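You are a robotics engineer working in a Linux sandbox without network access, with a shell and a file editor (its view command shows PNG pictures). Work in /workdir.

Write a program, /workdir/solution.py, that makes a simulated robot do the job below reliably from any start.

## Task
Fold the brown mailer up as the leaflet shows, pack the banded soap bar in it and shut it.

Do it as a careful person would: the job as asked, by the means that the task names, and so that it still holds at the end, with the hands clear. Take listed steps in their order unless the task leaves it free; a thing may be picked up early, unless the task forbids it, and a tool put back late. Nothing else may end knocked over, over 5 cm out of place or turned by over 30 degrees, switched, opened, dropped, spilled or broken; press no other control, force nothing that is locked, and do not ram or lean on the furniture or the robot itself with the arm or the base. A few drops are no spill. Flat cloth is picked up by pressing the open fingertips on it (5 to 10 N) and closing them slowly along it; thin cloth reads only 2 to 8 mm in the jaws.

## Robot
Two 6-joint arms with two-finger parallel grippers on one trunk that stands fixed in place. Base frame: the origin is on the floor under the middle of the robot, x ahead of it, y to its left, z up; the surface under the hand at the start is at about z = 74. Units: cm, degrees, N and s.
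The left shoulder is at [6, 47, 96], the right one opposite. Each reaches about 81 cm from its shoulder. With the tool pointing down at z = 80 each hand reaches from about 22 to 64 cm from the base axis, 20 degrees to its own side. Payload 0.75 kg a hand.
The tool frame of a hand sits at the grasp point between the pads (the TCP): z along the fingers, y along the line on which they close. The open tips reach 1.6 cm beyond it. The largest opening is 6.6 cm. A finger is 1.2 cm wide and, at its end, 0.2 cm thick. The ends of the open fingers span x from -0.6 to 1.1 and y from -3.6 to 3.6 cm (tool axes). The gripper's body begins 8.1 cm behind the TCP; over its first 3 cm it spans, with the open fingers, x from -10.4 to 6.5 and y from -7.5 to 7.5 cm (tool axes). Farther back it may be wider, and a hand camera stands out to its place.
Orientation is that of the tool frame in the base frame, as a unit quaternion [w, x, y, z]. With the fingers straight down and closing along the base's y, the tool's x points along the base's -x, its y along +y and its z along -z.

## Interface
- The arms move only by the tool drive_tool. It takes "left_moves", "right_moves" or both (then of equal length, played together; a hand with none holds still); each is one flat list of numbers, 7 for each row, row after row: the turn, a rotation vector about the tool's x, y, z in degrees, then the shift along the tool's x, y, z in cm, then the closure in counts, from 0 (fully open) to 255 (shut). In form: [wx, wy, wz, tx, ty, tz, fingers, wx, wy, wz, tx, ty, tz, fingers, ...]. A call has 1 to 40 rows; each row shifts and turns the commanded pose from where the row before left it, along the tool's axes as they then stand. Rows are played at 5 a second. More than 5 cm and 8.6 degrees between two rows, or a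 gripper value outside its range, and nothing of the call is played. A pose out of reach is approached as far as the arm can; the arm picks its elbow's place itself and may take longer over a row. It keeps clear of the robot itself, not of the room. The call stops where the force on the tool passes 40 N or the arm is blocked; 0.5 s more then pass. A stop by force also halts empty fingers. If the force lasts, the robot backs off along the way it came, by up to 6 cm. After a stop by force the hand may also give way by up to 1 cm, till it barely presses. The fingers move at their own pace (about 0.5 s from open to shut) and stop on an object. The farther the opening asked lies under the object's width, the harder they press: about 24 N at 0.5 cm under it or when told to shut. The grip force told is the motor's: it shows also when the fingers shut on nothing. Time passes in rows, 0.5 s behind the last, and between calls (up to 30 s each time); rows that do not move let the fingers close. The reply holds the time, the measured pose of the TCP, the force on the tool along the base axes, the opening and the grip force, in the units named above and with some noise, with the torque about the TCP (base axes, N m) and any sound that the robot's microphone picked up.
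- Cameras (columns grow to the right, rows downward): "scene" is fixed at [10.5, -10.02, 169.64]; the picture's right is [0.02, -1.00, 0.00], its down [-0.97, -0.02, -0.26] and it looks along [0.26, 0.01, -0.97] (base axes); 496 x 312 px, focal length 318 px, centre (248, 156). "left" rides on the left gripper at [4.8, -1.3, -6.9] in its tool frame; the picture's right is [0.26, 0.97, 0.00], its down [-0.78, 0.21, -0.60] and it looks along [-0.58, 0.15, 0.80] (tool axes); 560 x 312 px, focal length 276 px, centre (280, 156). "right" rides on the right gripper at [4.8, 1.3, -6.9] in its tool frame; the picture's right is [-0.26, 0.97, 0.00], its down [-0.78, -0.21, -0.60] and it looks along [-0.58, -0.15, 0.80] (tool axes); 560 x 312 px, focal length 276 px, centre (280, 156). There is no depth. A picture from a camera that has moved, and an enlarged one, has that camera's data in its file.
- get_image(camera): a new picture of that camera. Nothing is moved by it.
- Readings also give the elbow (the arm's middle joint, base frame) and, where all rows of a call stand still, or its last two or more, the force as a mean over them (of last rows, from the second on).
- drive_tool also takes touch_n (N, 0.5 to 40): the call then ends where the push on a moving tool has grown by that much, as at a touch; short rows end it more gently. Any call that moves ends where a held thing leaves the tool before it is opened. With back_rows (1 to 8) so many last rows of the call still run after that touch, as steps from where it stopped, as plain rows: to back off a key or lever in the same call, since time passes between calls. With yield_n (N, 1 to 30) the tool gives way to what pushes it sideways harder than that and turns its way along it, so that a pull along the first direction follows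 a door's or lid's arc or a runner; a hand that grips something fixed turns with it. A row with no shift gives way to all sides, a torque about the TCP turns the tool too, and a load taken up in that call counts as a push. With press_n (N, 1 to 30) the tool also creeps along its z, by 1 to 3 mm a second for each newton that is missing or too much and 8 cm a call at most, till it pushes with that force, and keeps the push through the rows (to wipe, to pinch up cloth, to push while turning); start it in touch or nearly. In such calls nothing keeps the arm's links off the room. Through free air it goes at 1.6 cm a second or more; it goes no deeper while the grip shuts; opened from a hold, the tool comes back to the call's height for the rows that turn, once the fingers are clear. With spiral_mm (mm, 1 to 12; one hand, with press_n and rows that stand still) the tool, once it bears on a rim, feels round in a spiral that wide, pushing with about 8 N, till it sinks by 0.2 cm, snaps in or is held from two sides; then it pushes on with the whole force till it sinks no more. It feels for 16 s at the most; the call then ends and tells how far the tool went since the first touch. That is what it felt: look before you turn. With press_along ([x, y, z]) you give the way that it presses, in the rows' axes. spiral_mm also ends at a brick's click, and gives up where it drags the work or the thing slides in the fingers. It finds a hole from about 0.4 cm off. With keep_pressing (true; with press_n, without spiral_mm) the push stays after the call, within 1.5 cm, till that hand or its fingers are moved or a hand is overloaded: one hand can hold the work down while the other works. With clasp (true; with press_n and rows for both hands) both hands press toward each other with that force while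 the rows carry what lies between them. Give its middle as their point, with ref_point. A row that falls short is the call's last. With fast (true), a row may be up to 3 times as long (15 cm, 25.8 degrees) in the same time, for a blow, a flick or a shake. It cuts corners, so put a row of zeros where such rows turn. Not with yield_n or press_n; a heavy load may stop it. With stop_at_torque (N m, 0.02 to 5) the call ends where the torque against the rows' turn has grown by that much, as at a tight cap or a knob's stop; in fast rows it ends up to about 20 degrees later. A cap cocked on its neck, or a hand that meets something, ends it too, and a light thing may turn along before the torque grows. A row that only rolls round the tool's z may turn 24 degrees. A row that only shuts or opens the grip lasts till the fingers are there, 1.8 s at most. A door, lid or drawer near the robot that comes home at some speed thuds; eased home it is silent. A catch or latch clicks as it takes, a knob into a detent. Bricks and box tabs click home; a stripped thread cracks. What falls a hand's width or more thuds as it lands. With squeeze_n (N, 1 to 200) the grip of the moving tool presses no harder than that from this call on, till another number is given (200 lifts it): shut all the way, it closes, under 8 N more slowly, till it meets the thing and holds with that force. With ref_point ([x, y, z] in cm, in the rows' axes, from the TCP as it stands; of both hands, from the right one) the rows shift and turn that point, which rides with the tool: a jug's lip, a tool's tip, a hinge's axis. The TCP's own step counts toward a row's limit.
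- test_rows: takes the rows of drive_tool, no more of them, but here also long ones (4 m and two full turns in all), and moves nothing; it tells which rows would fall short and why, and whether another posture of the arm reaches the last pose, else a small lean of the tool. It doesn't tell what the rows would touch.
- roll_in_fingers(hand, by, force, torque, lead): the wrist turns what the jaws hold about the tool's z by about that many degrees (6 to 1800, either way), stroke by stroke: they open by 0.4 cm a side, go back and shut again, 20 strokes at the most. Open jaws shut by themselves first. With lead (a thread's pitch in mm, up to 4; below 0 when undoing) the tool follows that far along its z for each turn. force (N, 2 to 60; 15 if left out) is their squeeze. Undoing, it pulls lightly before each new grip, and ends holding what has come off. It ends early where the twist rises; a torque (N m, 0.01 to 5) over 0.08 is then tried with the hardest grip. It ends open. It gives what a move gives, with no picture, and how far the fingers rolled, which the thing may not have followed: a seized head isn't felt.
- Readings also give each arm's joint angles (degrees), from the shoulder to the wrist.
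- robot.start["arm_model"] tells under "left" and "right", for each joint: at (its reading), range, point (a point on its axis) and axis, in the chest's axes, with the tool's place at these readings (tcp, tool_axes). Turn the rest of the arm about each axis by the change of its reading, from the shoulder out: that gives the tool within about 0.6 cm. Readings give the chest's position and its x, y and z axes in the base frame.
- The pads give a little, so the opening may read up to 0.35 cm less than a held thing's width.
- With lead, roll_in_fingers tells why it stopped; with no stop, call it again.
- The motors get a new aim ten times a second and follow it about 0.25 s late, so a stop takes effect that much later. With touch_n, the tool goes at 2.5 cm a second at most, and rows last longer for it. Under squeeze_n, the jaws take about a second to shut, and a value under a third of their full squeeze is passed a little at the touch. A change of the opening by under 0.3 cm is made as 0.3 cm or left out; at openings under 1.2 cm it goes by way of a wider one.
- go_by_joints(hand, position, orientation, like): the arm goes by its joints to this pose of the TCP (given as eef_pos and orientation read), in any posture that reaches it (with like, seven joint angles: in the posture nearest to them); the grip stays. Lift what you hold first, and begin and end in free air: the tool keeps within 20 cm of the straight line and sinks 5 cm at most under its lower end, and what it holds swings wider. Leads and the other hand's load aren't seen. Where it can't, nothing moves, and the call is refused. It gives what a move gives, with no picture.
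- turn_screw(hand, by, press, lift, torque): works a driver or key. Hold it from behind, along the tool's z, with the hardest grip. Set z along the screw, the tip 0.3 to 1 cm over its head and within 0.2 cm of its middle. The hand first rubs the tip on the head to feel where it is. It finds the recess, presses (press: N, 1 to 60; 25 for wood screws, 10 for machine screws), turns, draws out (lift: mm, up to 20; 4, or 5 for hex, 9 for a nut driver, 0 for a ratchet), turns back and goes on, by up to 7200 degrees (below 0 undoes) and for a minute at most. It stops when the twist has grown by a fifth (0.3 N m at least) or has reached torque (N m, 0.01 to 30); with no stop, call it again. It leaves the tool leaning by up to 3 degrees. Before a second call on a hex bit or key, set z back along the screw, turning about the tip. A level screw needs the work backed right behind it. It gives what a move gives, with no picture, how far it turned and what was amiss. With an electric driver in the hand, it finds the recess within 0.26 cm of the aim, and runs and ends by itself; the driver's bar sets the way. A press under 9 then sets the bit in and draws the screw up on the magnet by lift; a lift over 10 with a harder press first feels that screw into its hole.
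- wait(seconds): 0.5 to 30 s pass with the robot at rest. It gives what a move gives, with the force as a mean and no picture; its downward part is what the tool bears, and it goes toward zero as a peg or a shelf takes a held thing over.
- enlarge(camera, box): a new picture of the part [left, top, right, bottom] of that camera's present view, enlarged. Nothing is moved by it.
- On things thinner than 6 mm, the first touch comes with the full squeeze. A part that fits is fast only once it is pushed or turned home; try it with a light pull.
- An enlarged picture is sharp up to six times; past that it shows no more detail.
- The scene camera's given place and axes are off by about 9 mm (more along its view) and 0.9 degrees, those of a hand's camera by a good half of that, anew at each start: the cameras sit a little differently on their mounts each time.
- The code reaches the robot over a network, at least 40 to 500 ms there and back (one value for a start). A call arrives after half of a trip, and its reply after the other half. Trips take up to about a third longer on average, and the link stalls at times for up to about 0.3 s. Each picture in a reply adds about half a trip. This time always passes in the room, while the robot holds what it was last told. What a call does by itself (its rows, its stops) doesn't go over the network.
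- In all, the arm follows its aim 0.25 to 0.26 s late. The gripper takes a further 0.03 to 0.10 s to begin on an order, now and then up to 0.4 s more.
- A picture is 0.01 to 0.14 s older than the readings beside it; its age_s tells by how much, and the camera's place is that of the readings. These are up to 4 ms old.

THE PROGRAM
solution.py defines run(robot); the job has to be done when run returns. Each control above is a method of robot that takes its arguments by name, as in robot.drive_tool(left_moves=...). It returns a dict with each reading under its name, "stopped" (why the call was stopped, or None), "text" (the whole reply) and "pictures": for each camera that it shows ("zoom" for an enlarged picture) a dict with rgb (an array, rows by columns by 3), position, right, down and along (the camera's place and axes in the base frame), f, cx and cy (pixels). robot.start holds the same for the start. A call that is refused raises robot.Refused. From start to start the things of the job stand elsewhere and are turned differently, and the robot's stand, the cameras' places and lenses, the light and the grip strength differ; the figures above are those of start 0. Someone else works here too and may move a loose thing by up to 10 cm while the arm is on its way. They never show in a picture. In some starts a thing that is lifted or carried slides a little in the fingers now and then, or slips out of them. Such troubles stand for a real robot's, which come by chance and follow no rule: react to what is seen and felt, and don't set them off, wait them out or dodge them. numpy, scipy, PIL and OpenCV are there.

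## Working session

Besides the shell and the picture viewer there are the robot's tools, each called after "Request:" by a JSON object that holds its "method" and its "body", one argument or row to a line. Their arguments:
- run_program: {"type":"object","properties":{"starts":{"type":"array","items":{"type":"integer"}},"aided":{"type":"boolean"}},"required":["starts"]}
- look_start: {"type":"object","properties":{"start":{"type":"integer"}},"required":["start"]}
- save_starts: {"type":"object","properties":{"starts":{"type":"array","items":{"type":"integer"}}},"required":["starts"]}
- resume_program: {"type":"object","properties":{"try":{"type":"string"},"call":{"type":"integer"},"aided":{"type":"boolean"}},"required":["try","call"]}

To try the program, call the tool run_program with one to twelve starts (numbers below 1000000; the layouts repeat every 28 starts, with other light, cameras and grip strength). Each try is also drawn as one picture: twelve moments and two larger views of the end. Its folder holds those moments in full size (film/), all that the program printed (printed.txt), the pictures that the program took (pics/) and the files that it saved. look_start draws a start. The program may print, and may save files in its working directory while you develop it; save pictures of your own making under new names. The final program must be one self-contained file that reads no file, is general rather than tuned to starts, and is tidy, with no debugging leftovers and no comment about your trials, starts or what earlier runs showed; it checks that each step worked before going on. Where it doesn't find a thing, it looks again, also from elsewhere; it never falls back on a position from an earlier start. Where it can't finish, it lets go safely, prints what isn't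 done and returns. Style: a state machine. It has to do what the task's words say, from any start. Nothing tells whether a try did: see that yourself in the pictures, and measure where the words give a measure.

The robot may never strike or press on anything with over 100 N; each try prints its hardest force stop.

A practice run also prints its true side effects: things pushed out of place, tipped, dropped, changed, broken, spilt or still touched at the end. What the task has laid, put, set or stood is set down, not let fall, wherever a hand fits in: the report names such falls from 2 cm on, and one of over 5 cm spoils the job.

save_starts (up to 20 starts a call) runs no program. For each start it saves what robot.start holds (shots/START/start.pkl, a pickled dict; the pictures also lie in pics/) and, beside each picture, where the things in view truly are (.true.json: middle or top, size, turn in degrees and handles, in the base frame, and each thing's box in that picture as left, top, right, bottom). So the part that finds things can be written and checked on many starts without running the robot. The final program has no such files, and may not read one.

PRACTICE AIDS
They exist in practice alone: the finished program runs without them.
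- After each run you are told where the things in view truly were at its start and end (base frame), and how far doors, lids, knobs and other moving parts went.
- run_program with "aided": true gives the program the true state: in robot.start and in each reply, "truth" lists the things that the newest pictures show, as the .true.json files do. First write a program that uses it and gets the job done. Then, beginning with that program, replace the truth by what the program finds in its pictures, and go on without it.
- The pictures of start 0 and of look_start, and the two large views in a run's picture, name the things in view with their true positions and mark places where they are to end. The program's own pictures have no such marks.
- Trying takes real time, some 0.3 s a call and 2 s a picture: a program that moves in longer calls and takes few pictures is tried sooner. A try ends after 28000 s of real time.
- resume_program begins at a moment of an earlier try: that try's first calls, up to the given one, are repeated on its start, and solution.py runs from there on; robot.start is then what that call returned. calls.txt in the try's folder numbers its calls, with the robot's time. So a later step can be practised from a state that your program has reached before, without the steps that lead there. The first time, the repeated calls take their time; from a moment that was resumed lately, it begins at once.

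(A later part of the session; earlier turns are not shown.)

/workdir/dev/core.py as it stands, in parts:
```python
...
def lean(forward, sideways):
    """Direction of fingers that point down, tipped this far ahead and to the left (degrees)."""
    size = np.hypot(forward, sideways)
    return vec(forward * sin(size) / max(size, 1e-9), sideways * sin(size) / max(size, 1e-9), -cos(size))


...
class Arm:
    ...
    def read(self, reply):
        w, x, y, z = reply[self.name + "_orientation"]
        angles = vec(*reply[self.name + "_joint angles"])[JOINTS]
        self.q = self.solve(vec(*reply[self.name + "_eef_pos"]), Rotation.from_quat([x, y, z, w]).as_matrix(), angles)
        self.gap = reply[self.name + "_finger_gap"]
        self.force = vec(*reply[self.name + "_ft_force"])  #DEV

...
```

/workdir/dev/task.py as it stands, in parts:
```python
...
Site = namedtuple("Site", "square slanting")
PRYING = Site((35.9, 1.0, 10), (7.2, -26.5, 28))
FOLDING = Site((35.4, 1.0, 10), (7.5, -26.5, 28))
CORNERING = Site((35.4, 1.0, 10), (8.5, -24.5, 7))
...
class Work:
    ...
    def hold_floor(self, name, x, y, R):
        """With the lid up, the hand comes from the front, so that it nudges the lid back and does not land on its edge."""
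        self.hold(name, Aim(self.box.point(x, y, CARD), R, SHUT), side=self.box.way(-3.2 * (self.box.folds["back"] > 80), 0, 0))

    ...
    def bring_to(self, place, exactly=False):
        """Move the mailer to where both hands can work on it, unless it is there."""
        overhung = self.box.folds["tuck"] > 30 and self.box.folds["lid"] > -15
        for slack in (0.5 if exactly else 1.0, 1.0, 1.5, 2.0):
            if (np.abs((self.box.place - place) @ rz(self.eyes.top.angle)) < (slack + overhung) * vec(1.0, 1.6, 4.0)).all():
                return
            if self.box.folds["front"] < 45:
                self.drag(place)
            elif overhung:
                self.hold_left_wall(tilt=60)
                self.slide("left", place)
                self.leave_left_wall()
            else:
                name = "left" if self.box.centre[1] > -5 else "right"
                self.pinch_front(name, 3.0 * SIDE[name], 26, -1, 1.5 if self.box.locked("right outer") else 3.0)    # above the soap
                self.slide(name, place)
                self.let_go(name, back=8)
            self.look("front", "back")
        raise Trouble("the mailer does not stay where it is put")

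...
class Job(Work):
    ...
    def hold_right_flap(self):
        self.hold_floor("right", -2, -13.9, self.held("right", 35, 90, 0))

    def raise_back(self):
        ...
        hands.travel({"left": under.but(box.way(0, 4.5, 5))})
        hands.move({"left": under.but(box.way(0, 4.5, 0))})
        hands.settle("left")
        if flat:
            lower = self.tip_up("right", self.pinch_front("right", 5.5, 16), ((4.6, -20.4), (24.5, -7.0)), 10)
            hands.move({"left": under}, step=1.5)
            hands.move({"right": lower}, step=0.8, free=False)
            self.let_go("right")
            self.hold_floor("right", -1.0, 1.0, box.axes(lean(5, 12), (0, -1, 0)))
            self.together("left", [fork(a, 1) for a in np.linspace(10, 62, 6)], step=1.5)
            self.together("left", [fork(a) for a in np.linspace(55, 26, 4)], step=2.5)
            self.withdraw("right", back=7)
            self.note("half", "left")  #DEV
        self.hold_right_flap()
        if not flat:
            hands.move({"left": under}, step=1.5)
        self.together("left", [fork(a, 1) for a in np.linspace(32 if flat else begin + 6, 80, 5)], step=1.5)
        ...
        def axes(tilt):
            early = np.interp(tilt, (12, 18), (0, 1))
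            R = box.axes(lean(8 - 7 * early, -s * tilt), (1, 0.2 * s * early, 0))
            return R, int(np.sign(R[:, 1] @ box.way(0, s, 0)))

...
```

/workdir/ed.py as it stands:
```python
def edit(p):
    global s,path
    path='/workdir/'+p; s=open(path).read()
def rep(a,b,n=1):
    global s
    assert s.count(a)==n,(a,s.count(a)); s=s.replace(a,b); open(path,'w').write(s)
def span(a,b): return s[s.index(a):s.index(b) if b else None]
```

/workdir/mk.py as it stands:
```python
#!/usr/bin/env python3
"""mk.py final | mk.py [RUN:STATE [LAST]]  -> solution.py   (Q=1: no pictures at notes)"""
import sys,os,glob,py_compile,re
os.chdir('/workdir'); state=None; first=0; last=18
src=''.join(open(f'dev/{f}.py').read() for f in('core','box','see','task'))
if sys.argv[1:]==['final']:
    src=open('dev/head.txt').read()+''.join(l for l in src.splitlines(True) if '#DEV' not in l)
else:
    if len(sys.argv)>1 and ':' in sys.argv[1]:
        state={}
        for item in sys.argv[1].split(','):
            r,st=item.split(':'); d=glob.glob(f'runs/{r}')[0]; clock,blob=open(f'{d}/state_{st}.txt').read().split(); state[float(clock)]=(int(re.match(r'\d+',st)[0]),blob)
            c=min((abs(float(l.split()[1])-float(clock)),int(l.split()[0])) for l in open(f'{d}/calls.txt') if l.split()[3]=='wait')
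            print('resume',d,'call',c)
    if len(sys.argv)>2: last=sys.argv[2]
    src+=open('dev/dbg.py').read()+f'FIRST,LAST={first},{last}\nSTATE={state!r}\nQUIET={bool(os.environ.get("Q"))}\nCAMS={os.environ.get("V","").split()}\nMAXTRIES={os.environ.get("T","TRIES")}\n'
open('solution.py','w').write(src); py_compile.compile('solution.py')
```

```bash
cd /workdir; cat > /tmp/e.py <<'EOF'
exec(open('/workdir/ed.py').read()); edit('dev/task.py')
rep('''PRYING = Site((35.9, 1.0, 10), (7.2, -26.5, 28))
FOLDING = Site((35.4, 1.0, 10), (7.5, -26.5, 28))''','''PRYING = Site((35.9, 1.0, 10), (7.8, -26.5, 26))
FOLDING = Site((35.4, 1.0, 10), (8.2, -26.5, 26))''')
rep('''self.hold_floor("right", -2, -13.9,''','''self.hold_floor("right", 2 if self.slanting else -2, -13.9,''')
rep('''name = "left" if self.box.centre[1] > -5 else "right"''','''name = "left" if self.box.centre[1] > -5 and self.box.yaw < 20 else "right"''')
rep('''box.axes(lean(5, 12), (0, -1, 0)))''','''box.axes(lean(5, 12), (0.2 * self.slanting, -1, 0)))''')
EOF
python3 /tmp/e.py; LAY=15 ./mock.py "range(3,5)" | grep -v -E '^  [a-z_:0-9<]+ [lr]+ *$'; ./mk.py runs/117_start15:3,runs/117_start27:3
```

```text
3 raise the back wall
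  approach:72<pinch_front:133 r  r.lean[ 1. -2.] 
  approach:73<pinch_front:133 r  r.lean[ 1. -3.] 
  shut_on_card:-889<pinch_front:134 r  r.lean[ 2. -6.] 
  tip_up:144<raise_back:399 r  r.lean[ 2. -8.] 
  raise_back:401 r  r.lean[ 2. -8.] 
  let_go:86<raise_back:402 r  r.lean[ 2. -6.] 
  withdraw:82<let_go:87 r  r.lean[ 1. -6.] 
  approach:72<hold:91 r  r.lean[ 3. -6.] 
  approach:73<hold:91 r  r.lean[ 4. -7.] 
  hold:92<hold_floor:96 r  r.lean[ 5. -8.] 
  together:120<raise_back:404 lr  r.lean[ 5. -8.] 
  together:120<raise_back:405 lr  r.lean[ 5. -8.] 
  withdraw:82<raise_back:406 r  r.lean[ 5. -8.] 
  approach:72<hold:91 r  r.lean[-0. -2.] 
  approach:73<hold:91 r  r.lean[-0. -3.] 
  hold:92<hold_floor:96 r  r.lean[-0. -3.] 
  together:120<raise_back:411 lr  r.lean[-0. -3.] 
  together:120<raise_back:412 lr  r.lean[-0. -3.] r.rail/right wing=0.8
  together:120<raise_back:415 lr  r.lean[-0. -3.] r.rail/right wing=0.7
  withdraw:82<raise_back:417 lr  r.lean[-0. -3.] 
4 crease the back wall
  approach:72<hold:91 r  r.lean[-0. -2.] 
  approach:73<hold:91 r  r.lean[-0. -3.] 
  hold:92<hold_floor:96 r  r.lean[-0. -3.] 
  together:120<crease_back:431 lr  r.lean[-0. -3.] l.finger-1/lid=0.0 r.rail/right wing=0.8
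  together:120<crease_back:433 lr  r.lean[-0. -3.] l.finger+1/lid=0.2 l.finger-1/lid=0.2
  together:120<crease_back:437 lr  r.lean[-0. -3.] l.finger-1/back=0.0 r.rail/right wing=0.7
  withdraw:82<crease_back:440 r  r.lean[-0. -3.] r.rail/right wing=1.0
rows 591Traceback (most recent call last):
  File "/workdir/./mk.py", line 12, in <module>
    r,st=item.split(':'); d=glob.glob(f'runs/{r}')[0]; clock,blob=open(f'{d}/state_{st}.txt').read().split(); state[float(clock)]=(int(re.match(r'\d+',st)[0]),blob)
                            ~~~~~~~~~~~~~~~~~~~~~~^^^
IndexError: list index out of range
```

```bash
cd /workdir; T=3 ./mk.py 117_start15:3,117_start27:3
```

```text
resume runs/117_start15 call (0.0, 125)
resume runs/117_start27 call (0.0, 119)
```

Request:
{"method": "resume_program", "body": {
  "try": "runs/117_start15",
  "call": 125,
  "aided": true
}}

```text
start 15: the program ran to its end; ended at 1422 s after 540 calls; force stops 0; side effects: none; picture: runs/118_start15/film.png
truly, at the start (base frame, cm): brown mailer middle [42.1, 7.3, 74.1], turned -63.0 degrees; banded soap bar middle [62.3, -13.3, 75.5], turned 25.0 degrees; brown mailer inside top [42.5, 7.5, 74.3], turned -63.0 degrees; brown mailer left outer wall middle [36.9, 17.7, 74.1], turned to -0.0 degrees (shut 90.0, open 0.0); brown mailer left wall top middle [35.5, 20.4, 74.1], turned to -0.0 degrees (shut 90.0, open 0.0); brown mailer left front ear middle [30.4, 13.4, 74.1], turned to -0.0 degrees (shut 90.0, open 0.0); brown mailer left back ear middle [44.2, 20.4, 74.1], turned to 0.0 degrees (shut 90.0, open 0.0); brown mailer left inner wall middle [34.1, 23.1, 74.1], turned to -0.0 degrees (shut 90.0, open 0.0); brown mailer front wall middle [35.1, 3.8, 74.1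], turned to 0.0 degrees (shut 90.0, open 0.0); brown mailer back wall middle [49.2, 10.9, 74.1], turned to -0.0 degrees (shut 90.0, open 0.0); brown mailer left lid wing middle [51.7, 23.1, 74.1], turned to 0.0 degrees (shut 90.0, open 0.0); brown mailer lid middle [56.1, 14.4, 74.1], turned to -0.0 degrees (shut 90.0, open 0.0); brown mailer right outer wall middle [47.4, -3.0, 74.1], turned to -0.0 degrees (shut 90.0, open 0.0); brown mailer right front ear middle [40.1, -5.8, 74.1], turned to -0.0 degrees (shut 90.0, open 0.0); brown mailer right back ear middle [53.9, 1.3, 74.1], turned to 0.0 degrees (shut 90.0, open 0.0); brown mailer right wall top middle [48.8, -5.8, 74.1], turned to -0.0 degrees (shut 90.0, open 0.0)
truly, at the end (base frame, cm): brown mailer right wall top middle [34.4, -0.9, 79.7], turned to 80.7 degrees (shut 90.0, open 0.0); brown mailer left wall top middle [36.7, 16.0, 79.7], turned to 81.0 degrees (shut 90.0, open 0.0); brown mailer right outer wall middle [34.3, -1.2, 76.9], turned to 89.6 degrees (shut 90.0, open 0.0); brown mailer right inner wall middle [34.4, -0.5, 77.1], turned to 98.5 degrees (shut 90.0, open 0.0); brown mailer left outer wall middle [36.7, 16.3, 76.9], turned to 89.6 degrees (shut 90.0, open 0.0); brown mailer right lid wing middle [34.6, 0.0, 77.4], turned to 91.5 degrees (shut 90.0, open 0.0); brown mailer left inner wall middle [36.6, 15.6, 77.1], turned to 98.2 degrees (shut 90.0, open 0.0); brown mailer lid middle [35.6, 7.6, 79.4], turned to 91.4 degrees (shut 90.0, open 0.0); brown mailer back wall middle [40.6, 6.9, 76.9], turned to 91.3 degrees (shut 90.0, open 0.0); brown mailer front wall middle [30.4, 8.3, 76.9], turned to 89.1 degrees (shut 90.0, open 0.0); guest soap middle [66.3, -21.4, 76.7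], turned -42.0 degrees; guest soap middle [70.6, -17.1, 76.7], turned -47.0 degrees; guest soap middle [74.8, -12.9, 76.7], turned -43.0 degrees
truly, parts that move: brown mailer left outer wall turns from 90 (shut) to 0 (open) degrees: -0 at the start, -0 to 90.5 on the way, 89.6 at the end; brown mailer left wall top turns from 90 (shut) to 0 (open) degrees: -0 at the start, -0 to 97.4 on the way, 81 at the end; brown mailer left front ear turns from 90 (shut) to 0 (open) degrees: -0 at the start, -11.2 to 149.5 on the way, 89.4 at the end; brown mailer left back ear turns from 90 (shut) to 0 (open) degrees: 0 at the start, -25.9 to 144 on the way, 89.5 at the end; brown mailer left inner wall turns from 90 (shut) to 0 (open) degrees: -0 at the start, -0 to 110 on the way, 98.2 at the end; brown mailer front wall turns from 90 (shut) to 0 (open) degrees: 0 at the start, 0 to 140.1 on the way, 89.1 at the end; brown mailer back wall turns from 90 (shut) to 0 (open) degrees: -0 at the start, -0 to 147.1 on the way, 91.3 at the end; brown mailer left lid wing turns from 90 (shut) to 0 (open) degrees: 0 at the start, -0.4 to 170.2 on the way, 96.2 at the end
```

```bash
cd /workdir; cat $(ls -d runs/* | tail -1)/out.txt | cut -c1-230 | grep -v -E "confirm|survey"
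```

```text
== 3 raise the back wall 
  .7 half l miss [ 0.  -0.1  0.2] F [-3  0 -2] gap 6.6 | [ 0.2 -0.2 -0.9]  back=27 front=81
  .8 143 l miss [ 0.4  0.1 -0.1] F [ 2 -2  0] gap 6.6 | [-1.1 -1.6  7.1]  back=137 front=81 lid=11 Rbe=-3 Rw=-10
[9] look 343s [40.4  1.8 34.4] fit 0.92 back=76 front=81 lid=3 | off [ 0.1 -0.   0.1]  Rw+8
== 4 crease the back wall 
[10] look 376s [41.8  4.5 26.2] fit 0.92 back=73 front=81 lid=3 | off [ 0.1 -0.1 -0.1]  Rw+8
  .11 pressed l miss [-0.5 -1.3  1.1] F [ 1 -1 13] gap 0.0 q [44 44 78 13 50 60] dq [ 1.2 -0.6 -1.   0.5  0.8  0.4] | [-0.1 -0.2  0.1]  back=147 front=81 Lbe=-26 Rbe=-26 Rw=-12
[12] look 432s [41.6  4.  26.7] fit 0.94 back=89 front=81 Lbe=-12 Rbe=-12 | off [ 0.1 -0.1  0.4]  Rw+9
== 5 fold the left ears in 
[13] look 467s [41.   6.   7.2] fit 0.93 back=86 front=82 Lbe=-12 Rbe=-13 | off [-0.  -0.1 -0.1]  Rw+9
  .14 left back ear l miss [ 0.4 -0.2  0.3] F [ 6 -2 -2] gap 0.0 | [0.1 0.1 0.1]  back=78 front=81 Lbe=143 Rbe=-11
  .15 left front ear l miss [-0.4 -0.4  0.2] F [-5  4  1] gap 0.0 | [ 0.  -0.   0.1]  back=78 front=76 Lbe=83 Lfe=149 Rbe=-11
[16] look 556s [40.9  5.9  6.8] fit 0.94 back=78 front=76 Lbe=84 Lfe=85 Rbe=-13 | off [-0.1  0.   0.5]  Rw+9
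== 6 fold the right ears in 
  .17 right back ear r miss [ 0.2 -0.2 -0. ] F [-1 -2 -1] gap 0.0 | [ 0.1 -0.1  0.5]  back=76 front=76 Lbe=83 Lfe=86 Rbe=142 Rw=-9
  .18 right front ear r miss [-0.8  0.5  0.1] F [-6 -8  0] gap 0.0 q [ 49  46  75  25  49 121] dq [ 0.5 -0.   0.2  1.6  0.2 -0.9] | [ 0.1 -0.1  0.5]  back=76 front=72 Lbe=83 Lfe=86 Rbe=82 Rfe=153
[19] look 643s [40.9  5.9  6.9] fit 0.92 back=76 front=73 Lbe=85 Lfe=85 Rbe=89 Rfe=79 | off [-0.  -0.1 -0.4]  Rfe-10 Rbe+7 Rw+9
== 7 raise the left wall 
  .20 under l miss [-0.1 -0.1 -0.1] F [-3  0 -1] gap 6.6 r miss [ 0.1 -0.  -0.1] F [ 1  0 -3] gap 0.19 | [ 0.1 -0.1  0.4] TILT 13 back=76 front=79 Lbe=83 Lfe=86 Rbe=82 Rfe=89 Ro=5
  .21 raised l miss [0.4 0.2 0.1] F [-2  2 -1] gap 6.6 | [ 0.1 -0.   0.4]  back=76 front=86 Lbe=90 Lfe=90 Li=12 Lo=90 Lt=16 Rbe=82 Rfe=89
[22] look 707s [41.1  5.9  6.9] fit 0.91 back=76 front=81 Lbe=85 Lfe=81 Lo=48 Lt=6 Rbe=89 Rfe=78 | off [-0.  -0.1 -0.4]  Rfe-11 Rbe+7 Rw+9
== 8 roll the left wall in 
  .23 left it l miss [-0.   0.1 -0.2] F [ 6 -1 -2] gap 0.0 | [ 0.2 -0.   0.4]  back=88 front=87 Lbe=84 Lfe=86 Rbe=82 Rfe=89 Rw=-9
  .24 rolled l miss [ 0.2  0.2 -0. ] F [-7  4  1] gap 6.6 | [ 0.2 -0.   0.4]  back=86 front=87 Lbe=89 Lfe=89 Li=43 Lo=88 Lt=97 Rbe=82 Rfe=89
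  .25 squeezed l miss [0.3 0.  0.2] F [ 0  0 -2] gap 0.84 | [ 0.1 -0.   1.4] TILT 1 back=86 front=88 Lbe=90 Lfe=90 Li=110 Lo=90 Lt=70 Rbe=82 Rfe=89
   !! 766.8 {'heard': 'click'}
  .26 latched l miss [ 0.2 -0.1  0.2] F [-1 -1  0] gap 0.84 | [ 0.3 -0.1  0.4] TILT 1 back=88 front=88 Rbe=81 Rfe=89
[27] look 788s [41.   5.9 -6.9] fit 0.90 back=89 front=89 Rbe=86 Rfe=78 | off [-0.  -0.1 -0.2]  Rfe-11 Rw+9
== 9 raise the right wall 
  .28 under r miss [0.1 0.1 0. ] F [ 0  0 -2] gap 6.6 l miss [-0.2 -0.1 -0.2] F [ 5 -3 -2] gap 0.19 | [-0.1  0.2  0.2] TILT 13 back=88 front=89 Rbe=81 Rfe=89
  .29 raised r miss [-0.2 -0.3 -0.2] F [-7 -8 -2] gap 6.6 | [0.2 0.2 0.2] TILT 1 front=90 Rfe=90 Ri=12 Ro=90 Rt=14 Rw=-9
[30] look 850s [41.3  5.8 -6.7] fit 0.91 back=89 front=89 Rbe=89 Rfe=78 Ro=48 | off [-0. -0.  0.]  Rfe-11 Rw+9
== 10 roll the right wall in 
  .31 rolled r miss [-0.4 -0.3 -0.4] F [-5 -6  1] gap 6.6 | [ 0.1  0.  -0. ]  back=89 front=89 Rbe=90 Rfe=90 Ri=45 Ro=90 Rt=99 Rw=-9
  .32 squeezed r miss [-0.3  0.  -0.1] F [ 6 10  1] gap 0.84 | [ 0.  -0.1 -1. ]  back=89 front=89 Rbe=90 Rfe=90 Ri=110 Ro=90 Rt=70 Rw=-9
   !! 890.8 {'heard': 'click'}
  .33 latched r miss [-0. -0.  0.] F [ 9 14  2] gap 0.84 | [ 0.  -0.1 -1. ]  back=89 front=89 Rw=-9
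[34] look 909s [41.2  5.7 -7.5] fit 0.82 back=89 front=89 | off [ 0.  -0.   0.2]  Rw+9
== 11 open the lid wide 
  .35 opened r miss [-0.5  0.5  0. ] F [-3 -2  1] gap 0.0 | [ 0.4  0.  -0.7]  back=86 front=88 lid=-75 Rbe=89 Rfe=89 Ri=98 Rw=-9
[36] look 962s [36.7  8.  -9.1] fit 0.89 back=89 front=89 lid=-43 | off [-0.  -0.1 -0.4]  Rw+9
== 12 pack the soap bar 
   soap Soap(centre=array([ 63.33, -14.47,  74.  ]), yaw=26.6762515570682, size=array([10.5,  5.1,  3. ]), miss=0.1710968148292847) (array([ 63.15, -14.22,  24.29]), 75.5, 0)
   gap 5.04
   gap 5.04
   gap 5.04
   gap 5.04
  .37 down r miss [ 0.1 -0.   0.1] F [2 5 0] gap 5.04 | [0.  0.1 0.4]  back=89 front=89 lid=-43
[38] look 1021s [36.7  8.  -9.2] fit 0.89 back=89 front=89 lid=-43 | off [-0.  -0.  -0.4]  Rw+9
== 13 fold the tuck flap 
  .39 twisted l miss [ 0.2 -0.1  0.3] F [ 3  1 -1] gap 0.22 | [ 0.3 -0.1 -0.6]  back=89 lid=-42 tuck=117
[40] look 1081s [37.   7.8 -9.5] fit 0.93 back=89 front=89 lid=-41 tuck=66 | off [ 0.  -0.1  0.3]  Rw+7
== 14 turn the wings in 
  .41 twisted l miss [ 0.2 -0.1  0.3] F [ 0 -1 -3] gap 0.19 | [ 0.5 -0.  -0.3] TILT 1 back=90 Lw=99 lid=-42 tuck=65
  .42 twisted r miss [ 0.  -0.1  0.2] F [ 0 -1  2] gap 0.19 | [ 0.3  0.3 -1.3]  back=90 Lw=56 lid=-41 Rw=94 tuck=65
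[43] look 1151s [37.2  7.8 -9.6] fit 0.97 back=89 front=89 Lw=57 lid=-41 Rw=53 tuck=65 | off [0.  0.1 0.1]  
== 15 fold the right wing 
  .44 crimped r miss [ 0.  -0.3 -0.3] F [-2 -3 -2] gap 0.94 | [ 0.5  0.5 -0.1]  back=90 Lw=58 lid=-42 Rw=160 tuck=65
[45] look 1208s [37.5  8.  -9.6] fit 0.97 back=89 front=89 Lw=58 lid=-41 Rw=96 tuck=65 | off [0.  0.  0.1]  
== 16 fold the left wing 
  .46 crimped l miss [0.4 0.4 0.1] F [ 3  1 -1] gap 1.2 | [ 0.5  0.1 -0.1] TILT 1 back=90 Lw=170 lid=-42 Rw=94 tuck=65
[47] look 1263s [ 38.    8.1 -11.6] fit 0.95 back=89 front=89 Lw=98 lid=-40 Rw=95 tuck=65 | off [0.1 0.  0.1]  
== 17 bring the lid forward 
[48] look 1294s [36.9  8.3 -8.7] fit 0.95 back=89 front=89 Lw=98 lid=-40 Rw=95 tuck=65 | off [ 0. -0.  0.]  
  .49 lowered r miss [ 0.6 -0.3  0.2] F [2 1 2] gap 0.0 l miss [-0.1  0.4 -0.3] F [ 2  0 12] gap 5.26 | [-0.1 -0.2 -0. ]  back=91 Lw=96 lid=52 Rw=92 tuck=65
[50] look 1351s [36.8  7.6 -8.5] fit 0.89 back=89 front=89 Lw=104 lid=23 Rw=92 tuck=62 | off [ 0.  -0.   0.2]  Lw+8
== 18 shut the lid 
  .51 bear r miss [-0.4 -0.  -0.5] F [ 4  3 -1] gap 5.21 l miss [-0.   0.2 -0.1] F [ 3 -1 12] gap 5.26 | [-0.  -0.1 -0.2]  back=91 front=90 Lw=96 lid=46 Rw=92 tuck=68
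  .52 bear r miss [-0.5 -0.1 -0.7] F [-4 -2 -1] gap 3.65 l miss [-0.   0.2 -0.1] F [ 3 -1 11] gap 5.28 | [-0.  -0.1 -0.2]  back=90 front=90 Lw=96 lid=62 Rw=92 tuck=112
  .53 bear r miss [ 0.1 -0.7 -0.8] F [2 0 1] gap 6.6 q [ 63  48  61  10  54 -19] dq [-0.4  0.1  1.1  0.3 -0.1 -0.4] l miss [-0.1  0.4 -0.3] F [ 0  1 10] gap 5.26 | [ 0.2 -0.2 -0.2]  front=90 Lw=96 lid=81 Rw=92 tuck=98
  .54 bear r miss [-0.  -0.4 -0.1] F [-2 -4 12] gap 6.58 l miss [-0.1  0.1 -0.1] F [ 4 -1 -7] gap 5.23 | [-0.1 -0.  -0.2]  front=89 Lw=96 lid=91 Rw=92 tuck=88
[55] look 1418s [36.6  6.9 -8.3] fit 0.92 back=89 front=89 Lw=104 lid=98 Rw=92 tuck=88 | off [-0.  -0.1  0.5]  lid+6 Lw+8
RESULT 19 1422s
```

View /workdir/runs/118_start15/film.png

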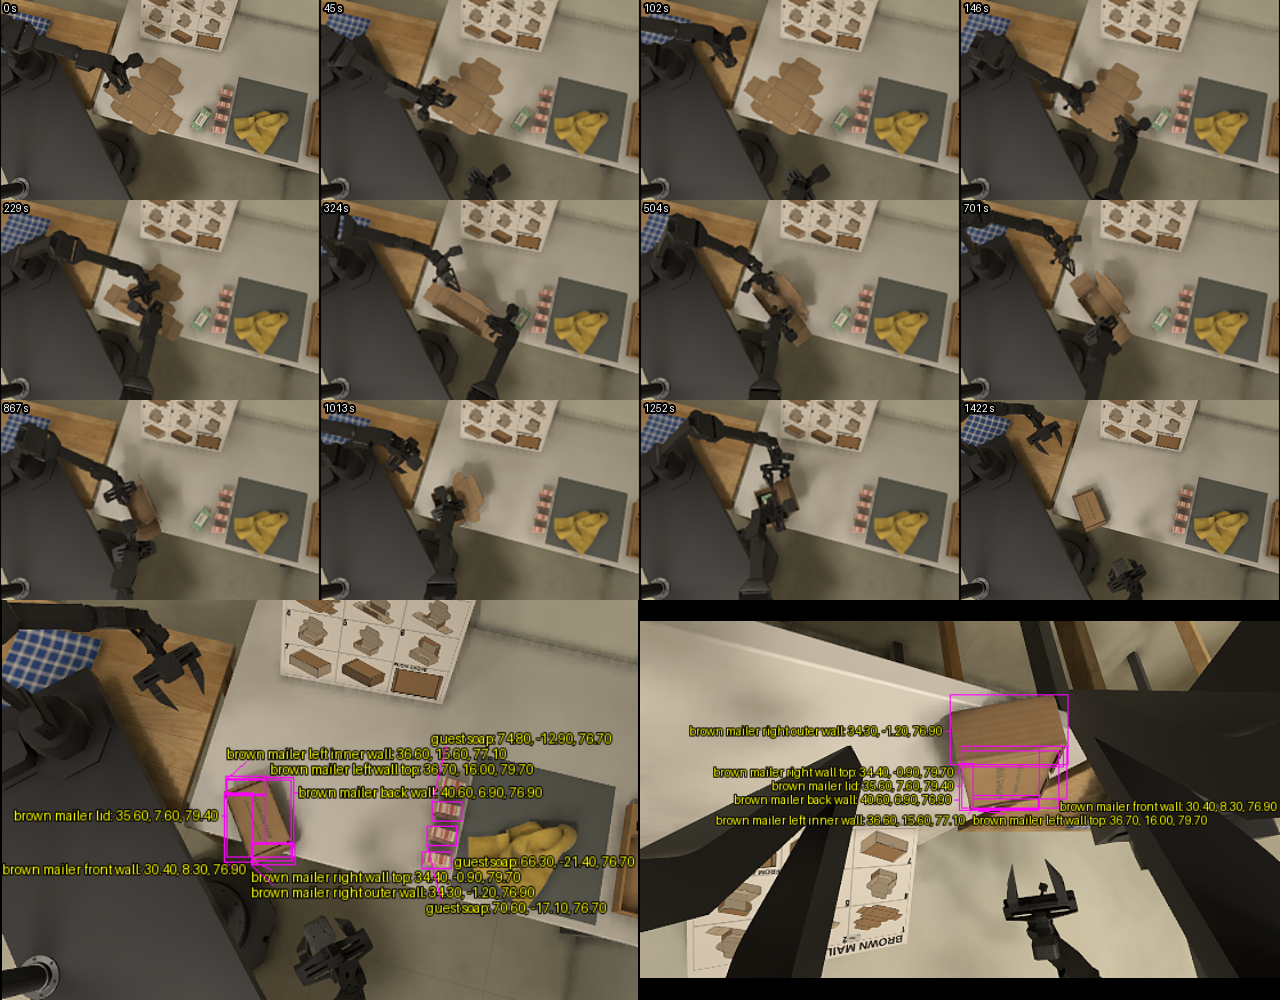

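Request:
{"method": "resume_program", "body": {
  "try": "runs/117_start27",
  "call": 119,
  "aided": true
}}

```text
start 27: the program ran to its end; ended at 1229 s after 526 calls; force stops 0; side effects: none; picture: runs/119_start27/film.png
truly, at the start (base frame, cm): brown mailer middle [39.6, 7.7, 74.1], turned -55.0 degrees; banded soap bar middle [64.4, -12.1, 75.5], turned -128.0 degrees; brown mailer inside top [40.0, 7.9, 74.3], turned -55.0 degrees; brown mailer left outer wall middle [33.0, 17.2, 74.1], turned to -0.0 degrees (shut 90.0, open 0.0); brown mailer left wall top middle [31.2, 19.7, 74.1], turned to -0.0 degrees (shut 90.0, open 0.0); brown mailer left front ear middle [27.1, 12.1, 74.1], turned to -0.0 degrees (shut 90.0, open 0.0); brown mailer left inner wall middle [29.5, 22.2, 74.1], turned to -0.0 degrees (shut 90.0, open 0.0); brown mailer left back ear middle [39.9, 20.9, 74.1], turned to 0.0 degrees (shut 90.0, open 0.0); brown mailer front wall middle [33.2, 3.2, 74.1], turned to 0.0 degrees (shut 90.0, open 0.0); brown mailer back wall middle [46.1, 12.2, 74.1], turned to -0.0 degrees (shut 90.0, open 0.0); brown mailer left lid wing middle [47.0, 24.6, 74.1], turned to 0.0 degrees (shut 90.0, open 0.0); brown mailer lid middle [52.5, 16.6, 74.1], turned to -0.0 degrees (shut 90.0, open 0.0); brown mailer right front ear middle [39.4, -5.6, 74.1], turned to -0.0 degrees (shut 90.0, open 0.0); brown mailer right outer wall middle [46.2, -1.8, 74.1], turned to -0.0 degrees (shut 90.0, open 0.0); brown mailer right back ear middle [52.1, 3.3, 74.1], turned to 0.0 degrees (shut 90.0, open 0.0); brown mailer right wall top middle [48.0, -4.4, 74.1], turned to -0.0 degrees (shut 90.0, open 0.0)
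truly, at the end (base frame, cm): brown mailer right wall top middle [34.9, -1.3, 79.7], turned to 80.7 degrees (shut 90.0, open 0.0); brown mailer left wall top middle [38.1, 15.5, 79.7], turned to 79.7 degrees (shut 90.0, open 0.0); brown mailer right outer wall middle [34.9, -1.6, 76.9], turned to 89.6 degrees (shut 90.0, open 0.0); brown mailer right inner wall middle [35.0, -0.9, 77.1], turned to 98.4 degrees (shut 90.0, open 0.0); brown mailer right lid wing middle [35.2, -0.4, 77.4], turned to 91.1 degrees (shut 90.0, open 0.0); brown mailer left outer wall middle [38.2, 15.8, 76.9], turned to 89.6 degrees (shut 90.0, open 0.0); brown mailer left inner wall middle [38.1, 15.1, 77.1], turned to 99.4 degrees (shut 90.0, open 0.0); brown mailer lid middle [36.6, 7.1, 79.4], turned to 91.3 degrees (shut 90.0, open 0.0); brown mailer back wall middle [41.5, 6.1, 76.9], turned to 91.3 degrees (shut 90.0, open 0.0); guest soap middle [65.5, -21.4, 76.7], turned -35.0 degrees; brown mailer front wall middle [31.4, 8.1, 76.9], turned to 89.1 degrees (shut 90.0, open 0.0); guest soap middle [70.7, -17.2, 76.7], turned -47.0 degrees; mailer leaflet middle [77.7, 34.8, 87.3], turned -49.0 degrees; guest soap middle [74.8, -12.9, 76.7], turned -43.0 degrees
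truly, parts that move: brown mailer left outer wall turns from 90 (shut) to 0 (open) degrees: -0 at the start, -0 to 90.5 on the way, 89.6 at the end; brown mailer left wall top turns from 90 (shut) to 0 (open) degrees: -0 at the start, -0 to 95.5 on the way, 79.7 at the end; brown mailer left front ear turns from 90 (shut) to 0 (open) degrees: -0 at the start, -9.9 to 147.7 on the way, 89.4 at the end; brown mailer left inner wall turns from 90 (shut) to 0 (open) degrees: -0 at the start, -0 to 111.5 on the way, 99.4 at the end; brown mailer left back ear turns from 90 (shut) to 0 (open) degrees: 0 at the start, -26.2 to 139.9 on the way, 89.5 at the end; brown mailer front wall turns from 90 (shut) to 0 (open) degrees: 0 at the start, 0 to 139.5 on the way, 89.1 at the end; brown mailer back wall turns from 90 (shut) to 0 (open) degrees: -0 at the start, -0 to 147.2 on the way, 91.3 at the end; brown mailer left lid wing turns from 90 (shut) to 0 (open) degrees: 0 at the start, -0.4 to 164.5 on the way, 93.9 at the end
pack the soap bar: the right hand does not reach [ 38.6 -11.5  78.2]
```

```bash
cd /workdir; cat $(ls -d runs/* | tail -1)/out.txt | cut -c1-200 | grep -v -E "confirm|survey|gap 5.0"
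```

```text
== 3 raise the back wall 
  .7 half l miss [-0.1  0.   0. ] F [-5  2  0] gap 6.59 | [ 0.  -0.5 -2. ]  back=25 front=80
  .8 143 l miss [ 0.2 -1.   1.3] F [  6 -12   6] gap 6.59 q [ 52  21 117 114  26 -63] dq [ 0.4 -0.6 -1.2 -0.1  0.4 -1.2] | [-2.7 -4.1 15. ] TILT 1 back=131 front=79 Ro=-5 Rt=4 Rw=-10 tuck=-24
[9] look 288s [38.1  0.1 44.6] fit 0.86 back=70 front=80 | off [ 0.1  0.  -0.2]  tuck+11 Rw+8
== 4 crease the back wall 
[10] look 317s [41.4  4.7 26.4] fit 0.88 back=67 front=80 | off [0.1 0.1 0.6]  tuck+11 Rw+8
  .11 pressed l miss [-0.5 -1.1  1.2] F [ 4 -2 13] gap 0.0 q [43 44 77 16 48 58] dq [ 1.  -0.8 -0.8  0.4  0.7  0.1] | [-0.2 -0.2  0.4]  back=147 front=80 Lbe=-26 Rbe=-26 Rw=-12
[12] look 368s [41.2  4.3 27.5] fit 0.87 back=88 front=80 Lbe=-12 Rbe=-11 | off [0.1 0.1 0.7]  tuck+8 Rw+10
== 5 fold the left ears in 
[13] look 398s [40.3  6.5  7.7] fit 0.84 back=85 front=80 Lbe=-12 Rbe=-12 | off [-0.   0.  -0.1]  tuck+8 Rw+10
  .14 left back ear l miss [-0.  -0.   0.1] F [-4  2  0] gap 0.0 | [ 0.  -0.   0.1]  back=78 front=80 Lbe=140 Rbe=-11
  .15 left front ear l miss [-0.4 -0.4  0.1] F [-6  5 -1] gap 0.0 | [-0.1 -0.1 -0.9]  back=78 front=74 Lbe=80 Lfe=147 Rbe=-11
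[16] look 482s [40.2  6.3  7.6] fit 0.88 back=78 front=74 Lbe=83 Lfe=91 Rbe=-12 | off [0.  0.1 0.9]  tuck+8 Lfe+7 Rw+10
== 6 fold the right ears in 
  .17 right back ear r miss [ 0.1 -0.3 -0.2] F [-4 -2  0] gap 0.0 | [-0.  -0.1  0.1]  back=77 front=74 Lbe=80 Lfe=84 Rbe=140 Rw=-10
  .18 right front ear r miss [-0.7  0.4  0.1] F [-1  0  0] gap 0.0 | [-0.  -0.1  0.1]  back=77 front=72 Lbe=80 Lfe=84 Rbe=80 Rfe=152
[19] look 555s [40.   6.5  7.7] fit 0.85 back=76 front=72 Lbe=83 Lfe=86 Rbe=85 Rfe=80 | off [-0.   0.1 -0. ]  tuck+8 Rfe-8 Rbe+5 Rw+10
== 7 raise the left wall 
  .20 under l miss [-0.2 -0.1  0. ] F [-4  0  0] gap 6.59 r miss [ 0.1 -0.1 -0.2] F [ 0  1 -3] gap 0.18 | [ 0.  -0.3  0. ] TILT 13 back=77 front=80 Lbe=80 Lfe=84 Rbe=80 Rfe=87 Ro=5
  .21 raised l miss [ 0.4  0.3 -0. ] F [-2  3 -2] gap 6.59 | [ 0.  -0.1  0. ]  back=77 front=87 Lbe=90 Lfe=90 Li=12 Lo=90 Lt=16 Rbe=80 Rfe=87 tuck=-8
[22] look 610s [40.   6.5  8.6] fit 0.85 back=77 front=80 Lbe=85 Lfe=82 Lo=47 Lt=6 Rbe=86 Rfe=80 | off [-0.   0.1  0.9]  tuck+8 Rfe-8 Rbe+7 Rw+10
== 8 roll the left wall in 
  .23 left it l miss [ 0.1  0.1 -0.2] F [ 0  1 -3] gap 0.0 | [-0.1 -0.1  1.1]  back=87 front=88 Lbe=83 Lfe=84 Rbe=80 Rfe=87 Rw=-10
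  .24 rolled l miss [0.3 0.1 0.2] F [ 3 -6 -1] gap 6.59 | [-0.1 -0.2  0.1]  back=85 front=88 Lbe=89 Lfe=89 Li=41 Lo=89 Lt=96 Rbe=80 Rfe=87
  .25 squeezed l miss [ 0.4 -0.   0.2] F [  8 -10   0] gap 0.82 | [-0.1 -0.3  1.1]  back=85 front=88 Lbe=90 Lfe=90 Li=112 Lo=90 Lt=68 Rbe=80 Rfe=87
   !! 662.1 {'heard': 'click'}
  .26 latched l miss [-0.  -0.   0.2] F [-7  6  0] gap 0.83 | [-0.1 -0.2  1.1] TILT 1 back=88 front=88 Rbe=80 Rfe=87
[27] look 681s [40.5  6.4 -6.6] fit 0.88 back=89 front=89 Rbe=83 Rfe=80 | off [-0.   0.1  0.7]  tuck+8 Rfe-8 Rw+10
== 9 raise the right wall 
  .28 under r miss [-0.2 -0.  -0. ] F [-4 -3  0] gap 6.5 l miss [-0.1 -0.1 -0.2] F [ 5 -2 -3] gap 0.18 | [-0.1  0.2  0.3] TILT 13 back=88 front=89 Rbe=80 Rfe=87
  .29 raised r miss [-0.3  0.1 -0.2] F [ 0 -2 -2] gap 6.51 | [0.  0.  0.3] TILT 1 front=90 Rfe=90 Ri=12 Ro=90 Rt=19 Rw=-10 tuck=-8
[30] look 736s [40.5  6.2 -7.2] fit 0.90 back=89 front=89 Rbe=87 Rfe=80 Ri=3 Ro=47 Rt=8 | off [ 0.  -0.   0.1]  tuck+8 Rfe-8 Rw+10
== 10 roll the right wall in 
  .31 rolled r miss [-0.1 -0.3 -0. ] F [ -9 -12   1] gap 6.51 | [-0.   0.  -1.1]  back=88 front=89 Rbe=89 Rfe=89 Ri=43 Ro=89 Rt=98 Rw=-10
  .32 squeezed r miss [ 0.   0.1 -0. ] F [3 4 1] gap 0.82 | [-0.   0.  -2.1]  back=88 front=88 Rbe=90 Rfe=90 Ri=111 Ro=90 Rt=69 Rw=-10
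   !! 773.2 {'heard': 'click'}
  .33 latched r miss [ 0.  -0.   0.2] F [ -7 -10   1] gap 0.83 | [-0.   0.  -2.1] TILT 1 back=89 front=89 Rw=-10
[34] look 790s [40.4  6.3 -7.9] fit 0.85 back=89 front=89 | off [0.  0.  0.4]  tuck+8 Rw+10
== 11 open the lid wide 
  .35 opened r miss [-0.3  0.5  0.3] F [1 4 0] gap 0.0 | [ 0.2  0.1 -1.3]  back=86 front=89 lid=-73 Rbe=89 Rfe=89 Ri=98 Rw=-10 tuck=-8
[36] look 838s [36.1  8.5 -9.1] fit 0.84 back=89 front=89 lid=-44 | off [-0.  -0.1  0.2]  Rw+10
== 12 pack the soap bar 
   soap Soap(centre=array([ 64.71, -11.8 ,  74.  ]), yaw=52.67741924432454, size=array([10.5,  5.1,  3. ]), miss=0.12792345999978882) (array([  64.2 ,  -12.04, -128.26]), 75.5, 0)
TROUBLE pack the soap bar the right hand does not reach [ 38.6 -11.5  78.2]
  .37 trouble  | [ 0.   0.1 -0.2]  front=89 Rw=-10 tuck=-8
[38] look 876s [36.1  8.5 -9. ] fit 0.85 back=89 front=89 lid=-44 | off [-0.  -0.   0.3]  Rw+10
== 12 pack the soap bar (try 1)
   soap Soap(centre=array([ 64.74, -12.14,  74.  ]), yaw=51.392097959831915, size=array([10.5,  5.1,  3. ]), miss=0.07014032934834011) (array([  64.4 ,  -12.34, -128.26]), 75.5, 0)
[40] look 923s [35.8  8.5 -9.6] fit 0.84 back=89 front=89 lid=-43 | off [ 0.  -0.1  0.7]  tuck+8 Rw+10
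== 13 fold the tuck flap 
  .41 twisted l miss [0.1 0.1 0.4] F [ 1  1 -2] gap 0.19 | [ 0.3 -0.  -0.7]  back=90 lid=-42 tuck=116
[42] look 981s [ 36.1   8.5 -10.3] fit 0.91 back=89 front=89 lid=-41 tuck=65 | off [ 0.  -0.  -0.1]  Rw+7
== 14 turn the wings in 
  .43 twisted l miss [0.2 0.1 0.1] F [-2  3  0] gap 0.18 | [0.1 0.  0.1]  back=90 Lw=100 lid=-42 tuck=64
  .44 twisted r miss [ 0.  -0.   0.2] F [ -6 -13  -2] gap 0.19 | [0.1 0.  0.1]  back=90 Lw=55 lid=-42 Rw=94 tuck=64
[45] look 1037s [ 36.2   8.5 -10.2] fit 0.94 back=89 front=89 Lw=57 lid=-41 Rw=52 tuck=65 | off [0.  0.  0.1]  
== 15 fold the right wing 
  .46 crimped r miss [-0.1 -0.1 -0.2] F [-1 -2  1] gap 1.12 | [ 0.3  0.4 -0.1]  back=90 Lw=58 lid=-42 Rw=162 tuck=64
[47] look 1077s [36.4  8.8 -9.9] fit 0.96 back=89 front=89 Lw=58 lid=-41 Rw=95 tuck=65 | off [0.  0.  0.4]  
== 16 fold the left wing 
  .48 crimped l miss [-0.   0.4 -0.3] F [-11   4   1] gap 1.1 | [ 0.7 -0.1 -1.4] TILT 1 back=90 Lw=164 lid=-42 Rw=93 tuck=64
[49] look 1121s [ 37.1   8.8 -11.8] fit 0.95 back=89 front=89 Lw=96 lid=-40 Rw=93 tuck=65 | off [ 0.1 -0.   0.4]  
== 17 bring the lid forward 
  .50 lowered r miss [ 0.4 -0.1  0.1] F [3 0 0] gap 0.0 l miss [-0.1  0.4 -0.3] F [ 2 -1 10] gap 5.17 | [-0.1 -0.2 -0.4]  back=91 Lw=94 lid=54 Rw=91 tuck=64
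[51] look 1166s [ 36.9   8.1 -11.3] fit 0.83 back=89 front=89 Lw=104 lid=24 Rw=90 tuck=64 | off [-0.  -0.   0.9]  Lw+10
== 18 shut the lid 
  .52 bear r miss [-0.4  0.3  0. ] F [ 0 -3 -2] gap 4.93 l miss [-0.2  0.4 -0.4] F [ 3 -1 10] gap 5.15 | [ 0.  -0.2  0.1]  back=91 front=90 Lw=94 lid=44 Rw=91 tuck=67
  .53 bear r miss [-0.2  0.2  0.2] F [-4 -4  0] gap 3.52 l miss [-0.2  0.5 -0.4] F [ 1  0 12] gap 5.15 | [ 0.  -0.2  0.1]  back=91 front=90 Lw=94 lid=55 Rw=91 tuck=113
  .54 bear r miss [ 0.2 -0.2 -0.1] F [5 6 2] gap 6.59 l miss [-0.2  0.4 -0.4] F [ 1 -2 12] gap 5.15 | [ 0.  -0.2  0.1]  back=91 front=90 Lw=94 lid=74 Rw=91 tuck=102
  .55 bear r miss [-0.2 -0.1 -0.2] F [ 6 10 10] gap 6.59 l miss [-0.1  0.1 -0.1] F [-3  0 -2] gap 5.15 | [-0.3 -0.2  0.1]  back=91 front=89 Lw=94 lid=91 Rw=91 tuck=88
[56] look 1226s [ 36.4   7.2 -10.7] fit 0.93 back=89 front=89 Lw=104 lid=95 Rw=90 tuck=88 | off [ 0.  -0.   0.6]  Lw+10
RESULT 19 1229s
```

```bash
cd /workdir && ls && wc -l dev/*.py && ls runs | tail -12 && cat mk.py
```

```text
__pycache__
dev
ed.py
geo1.py
last.sh
mf.sh
mk.py
mk.sh
mock.py
old
pics
pry.sh
rect.py
res.py
runs
sheet.py
shots
solution.py
start0
    16 dev/an1.py
    26 dev/an2.py
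    42 dev/an3.py
    29 dev/an4.py
    22 dev/an5.py
   107 dev/box.py
    51 dev/coll.py
   418 dev/core.py
    88 dev/dbg.py
    10 dev/e1.py
    28 dev/e10.py
    16 dev/e11.py
    19 dev/e2.py
    12 dev/e3.py
    32 dev/e4.py
    28 dev/e5.py
    21 dev/e6.py
    28 dev/e7.py
    29 dev/e8.py
    20 dev/e9.py
    44 dev/earscan.py
     7 dev/exp.py
    33 dev/kin.py
   112 dev/lib0.py
    14 dev/lk.py
    51 dev/reachscan.py
    24 dev/scan.py
   382 dev/see.py
   898 dev/task.py
   594 dev/task_v1.py
    71 dev/vis0.py
  3272 total
114_start15
114_start27
114_start3
115_start15
115_start27
115_start3
116_start15
116_start27
117_start15
117_start27
118_start15
119_start27
#!/usr/bin/env python3
"""mk.py final | mk.py [RUN:STATE [LAST]]  -> solution.py   (Q=1: no pictures at notes)"""
import sys,os,glob,py_compile,re
os.chdir('/workdir'); state=None; first=0; last=18
src=''.join(open(f'dev/{f}.py').read() for f in('core','box','see','task'))
if sys.argv[1:]==['final']:
    src=open('dev/head.txt').read()+''.join(l for l in src.splitlines(True) if '#DEV' not in l)
else:
    if len(sys.argv)>1 and ':' in sys.argv[1]:
        state={}
        for item in sys.argv[1].split(','):
            r,st=item.split(':'); d=glob.glob(f'runs/{r}')[0]; clock,blob=open(f'{d}/state_{st}.txt').read().split(); state[float(clock)]=(int(re.match(r'\d+',st)[0]),blob)
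            c=min((abs(float(l.split()[1])-float(clock)),int(l.split()[0])) for l in open(f'{d}/calls.txt') if l.split()[3]=='wait')
            print('resume',d,'call',c)
    if len(sys.argv)>2: last=sys.argv[2]
    src+=open('dev/dbg.py').read()+f'FIRST,LAST={first},{last}\nSTATE={state!r}\nQUIET={bool(os.environ.get("Q"))}\nCAMS={os.environ.get("V","").split()}\nMAXTRIES={os.environ.get("T","TRIES")}\n'
open('solution.py','w').write(src); py_compile.compile('solution.py')
```

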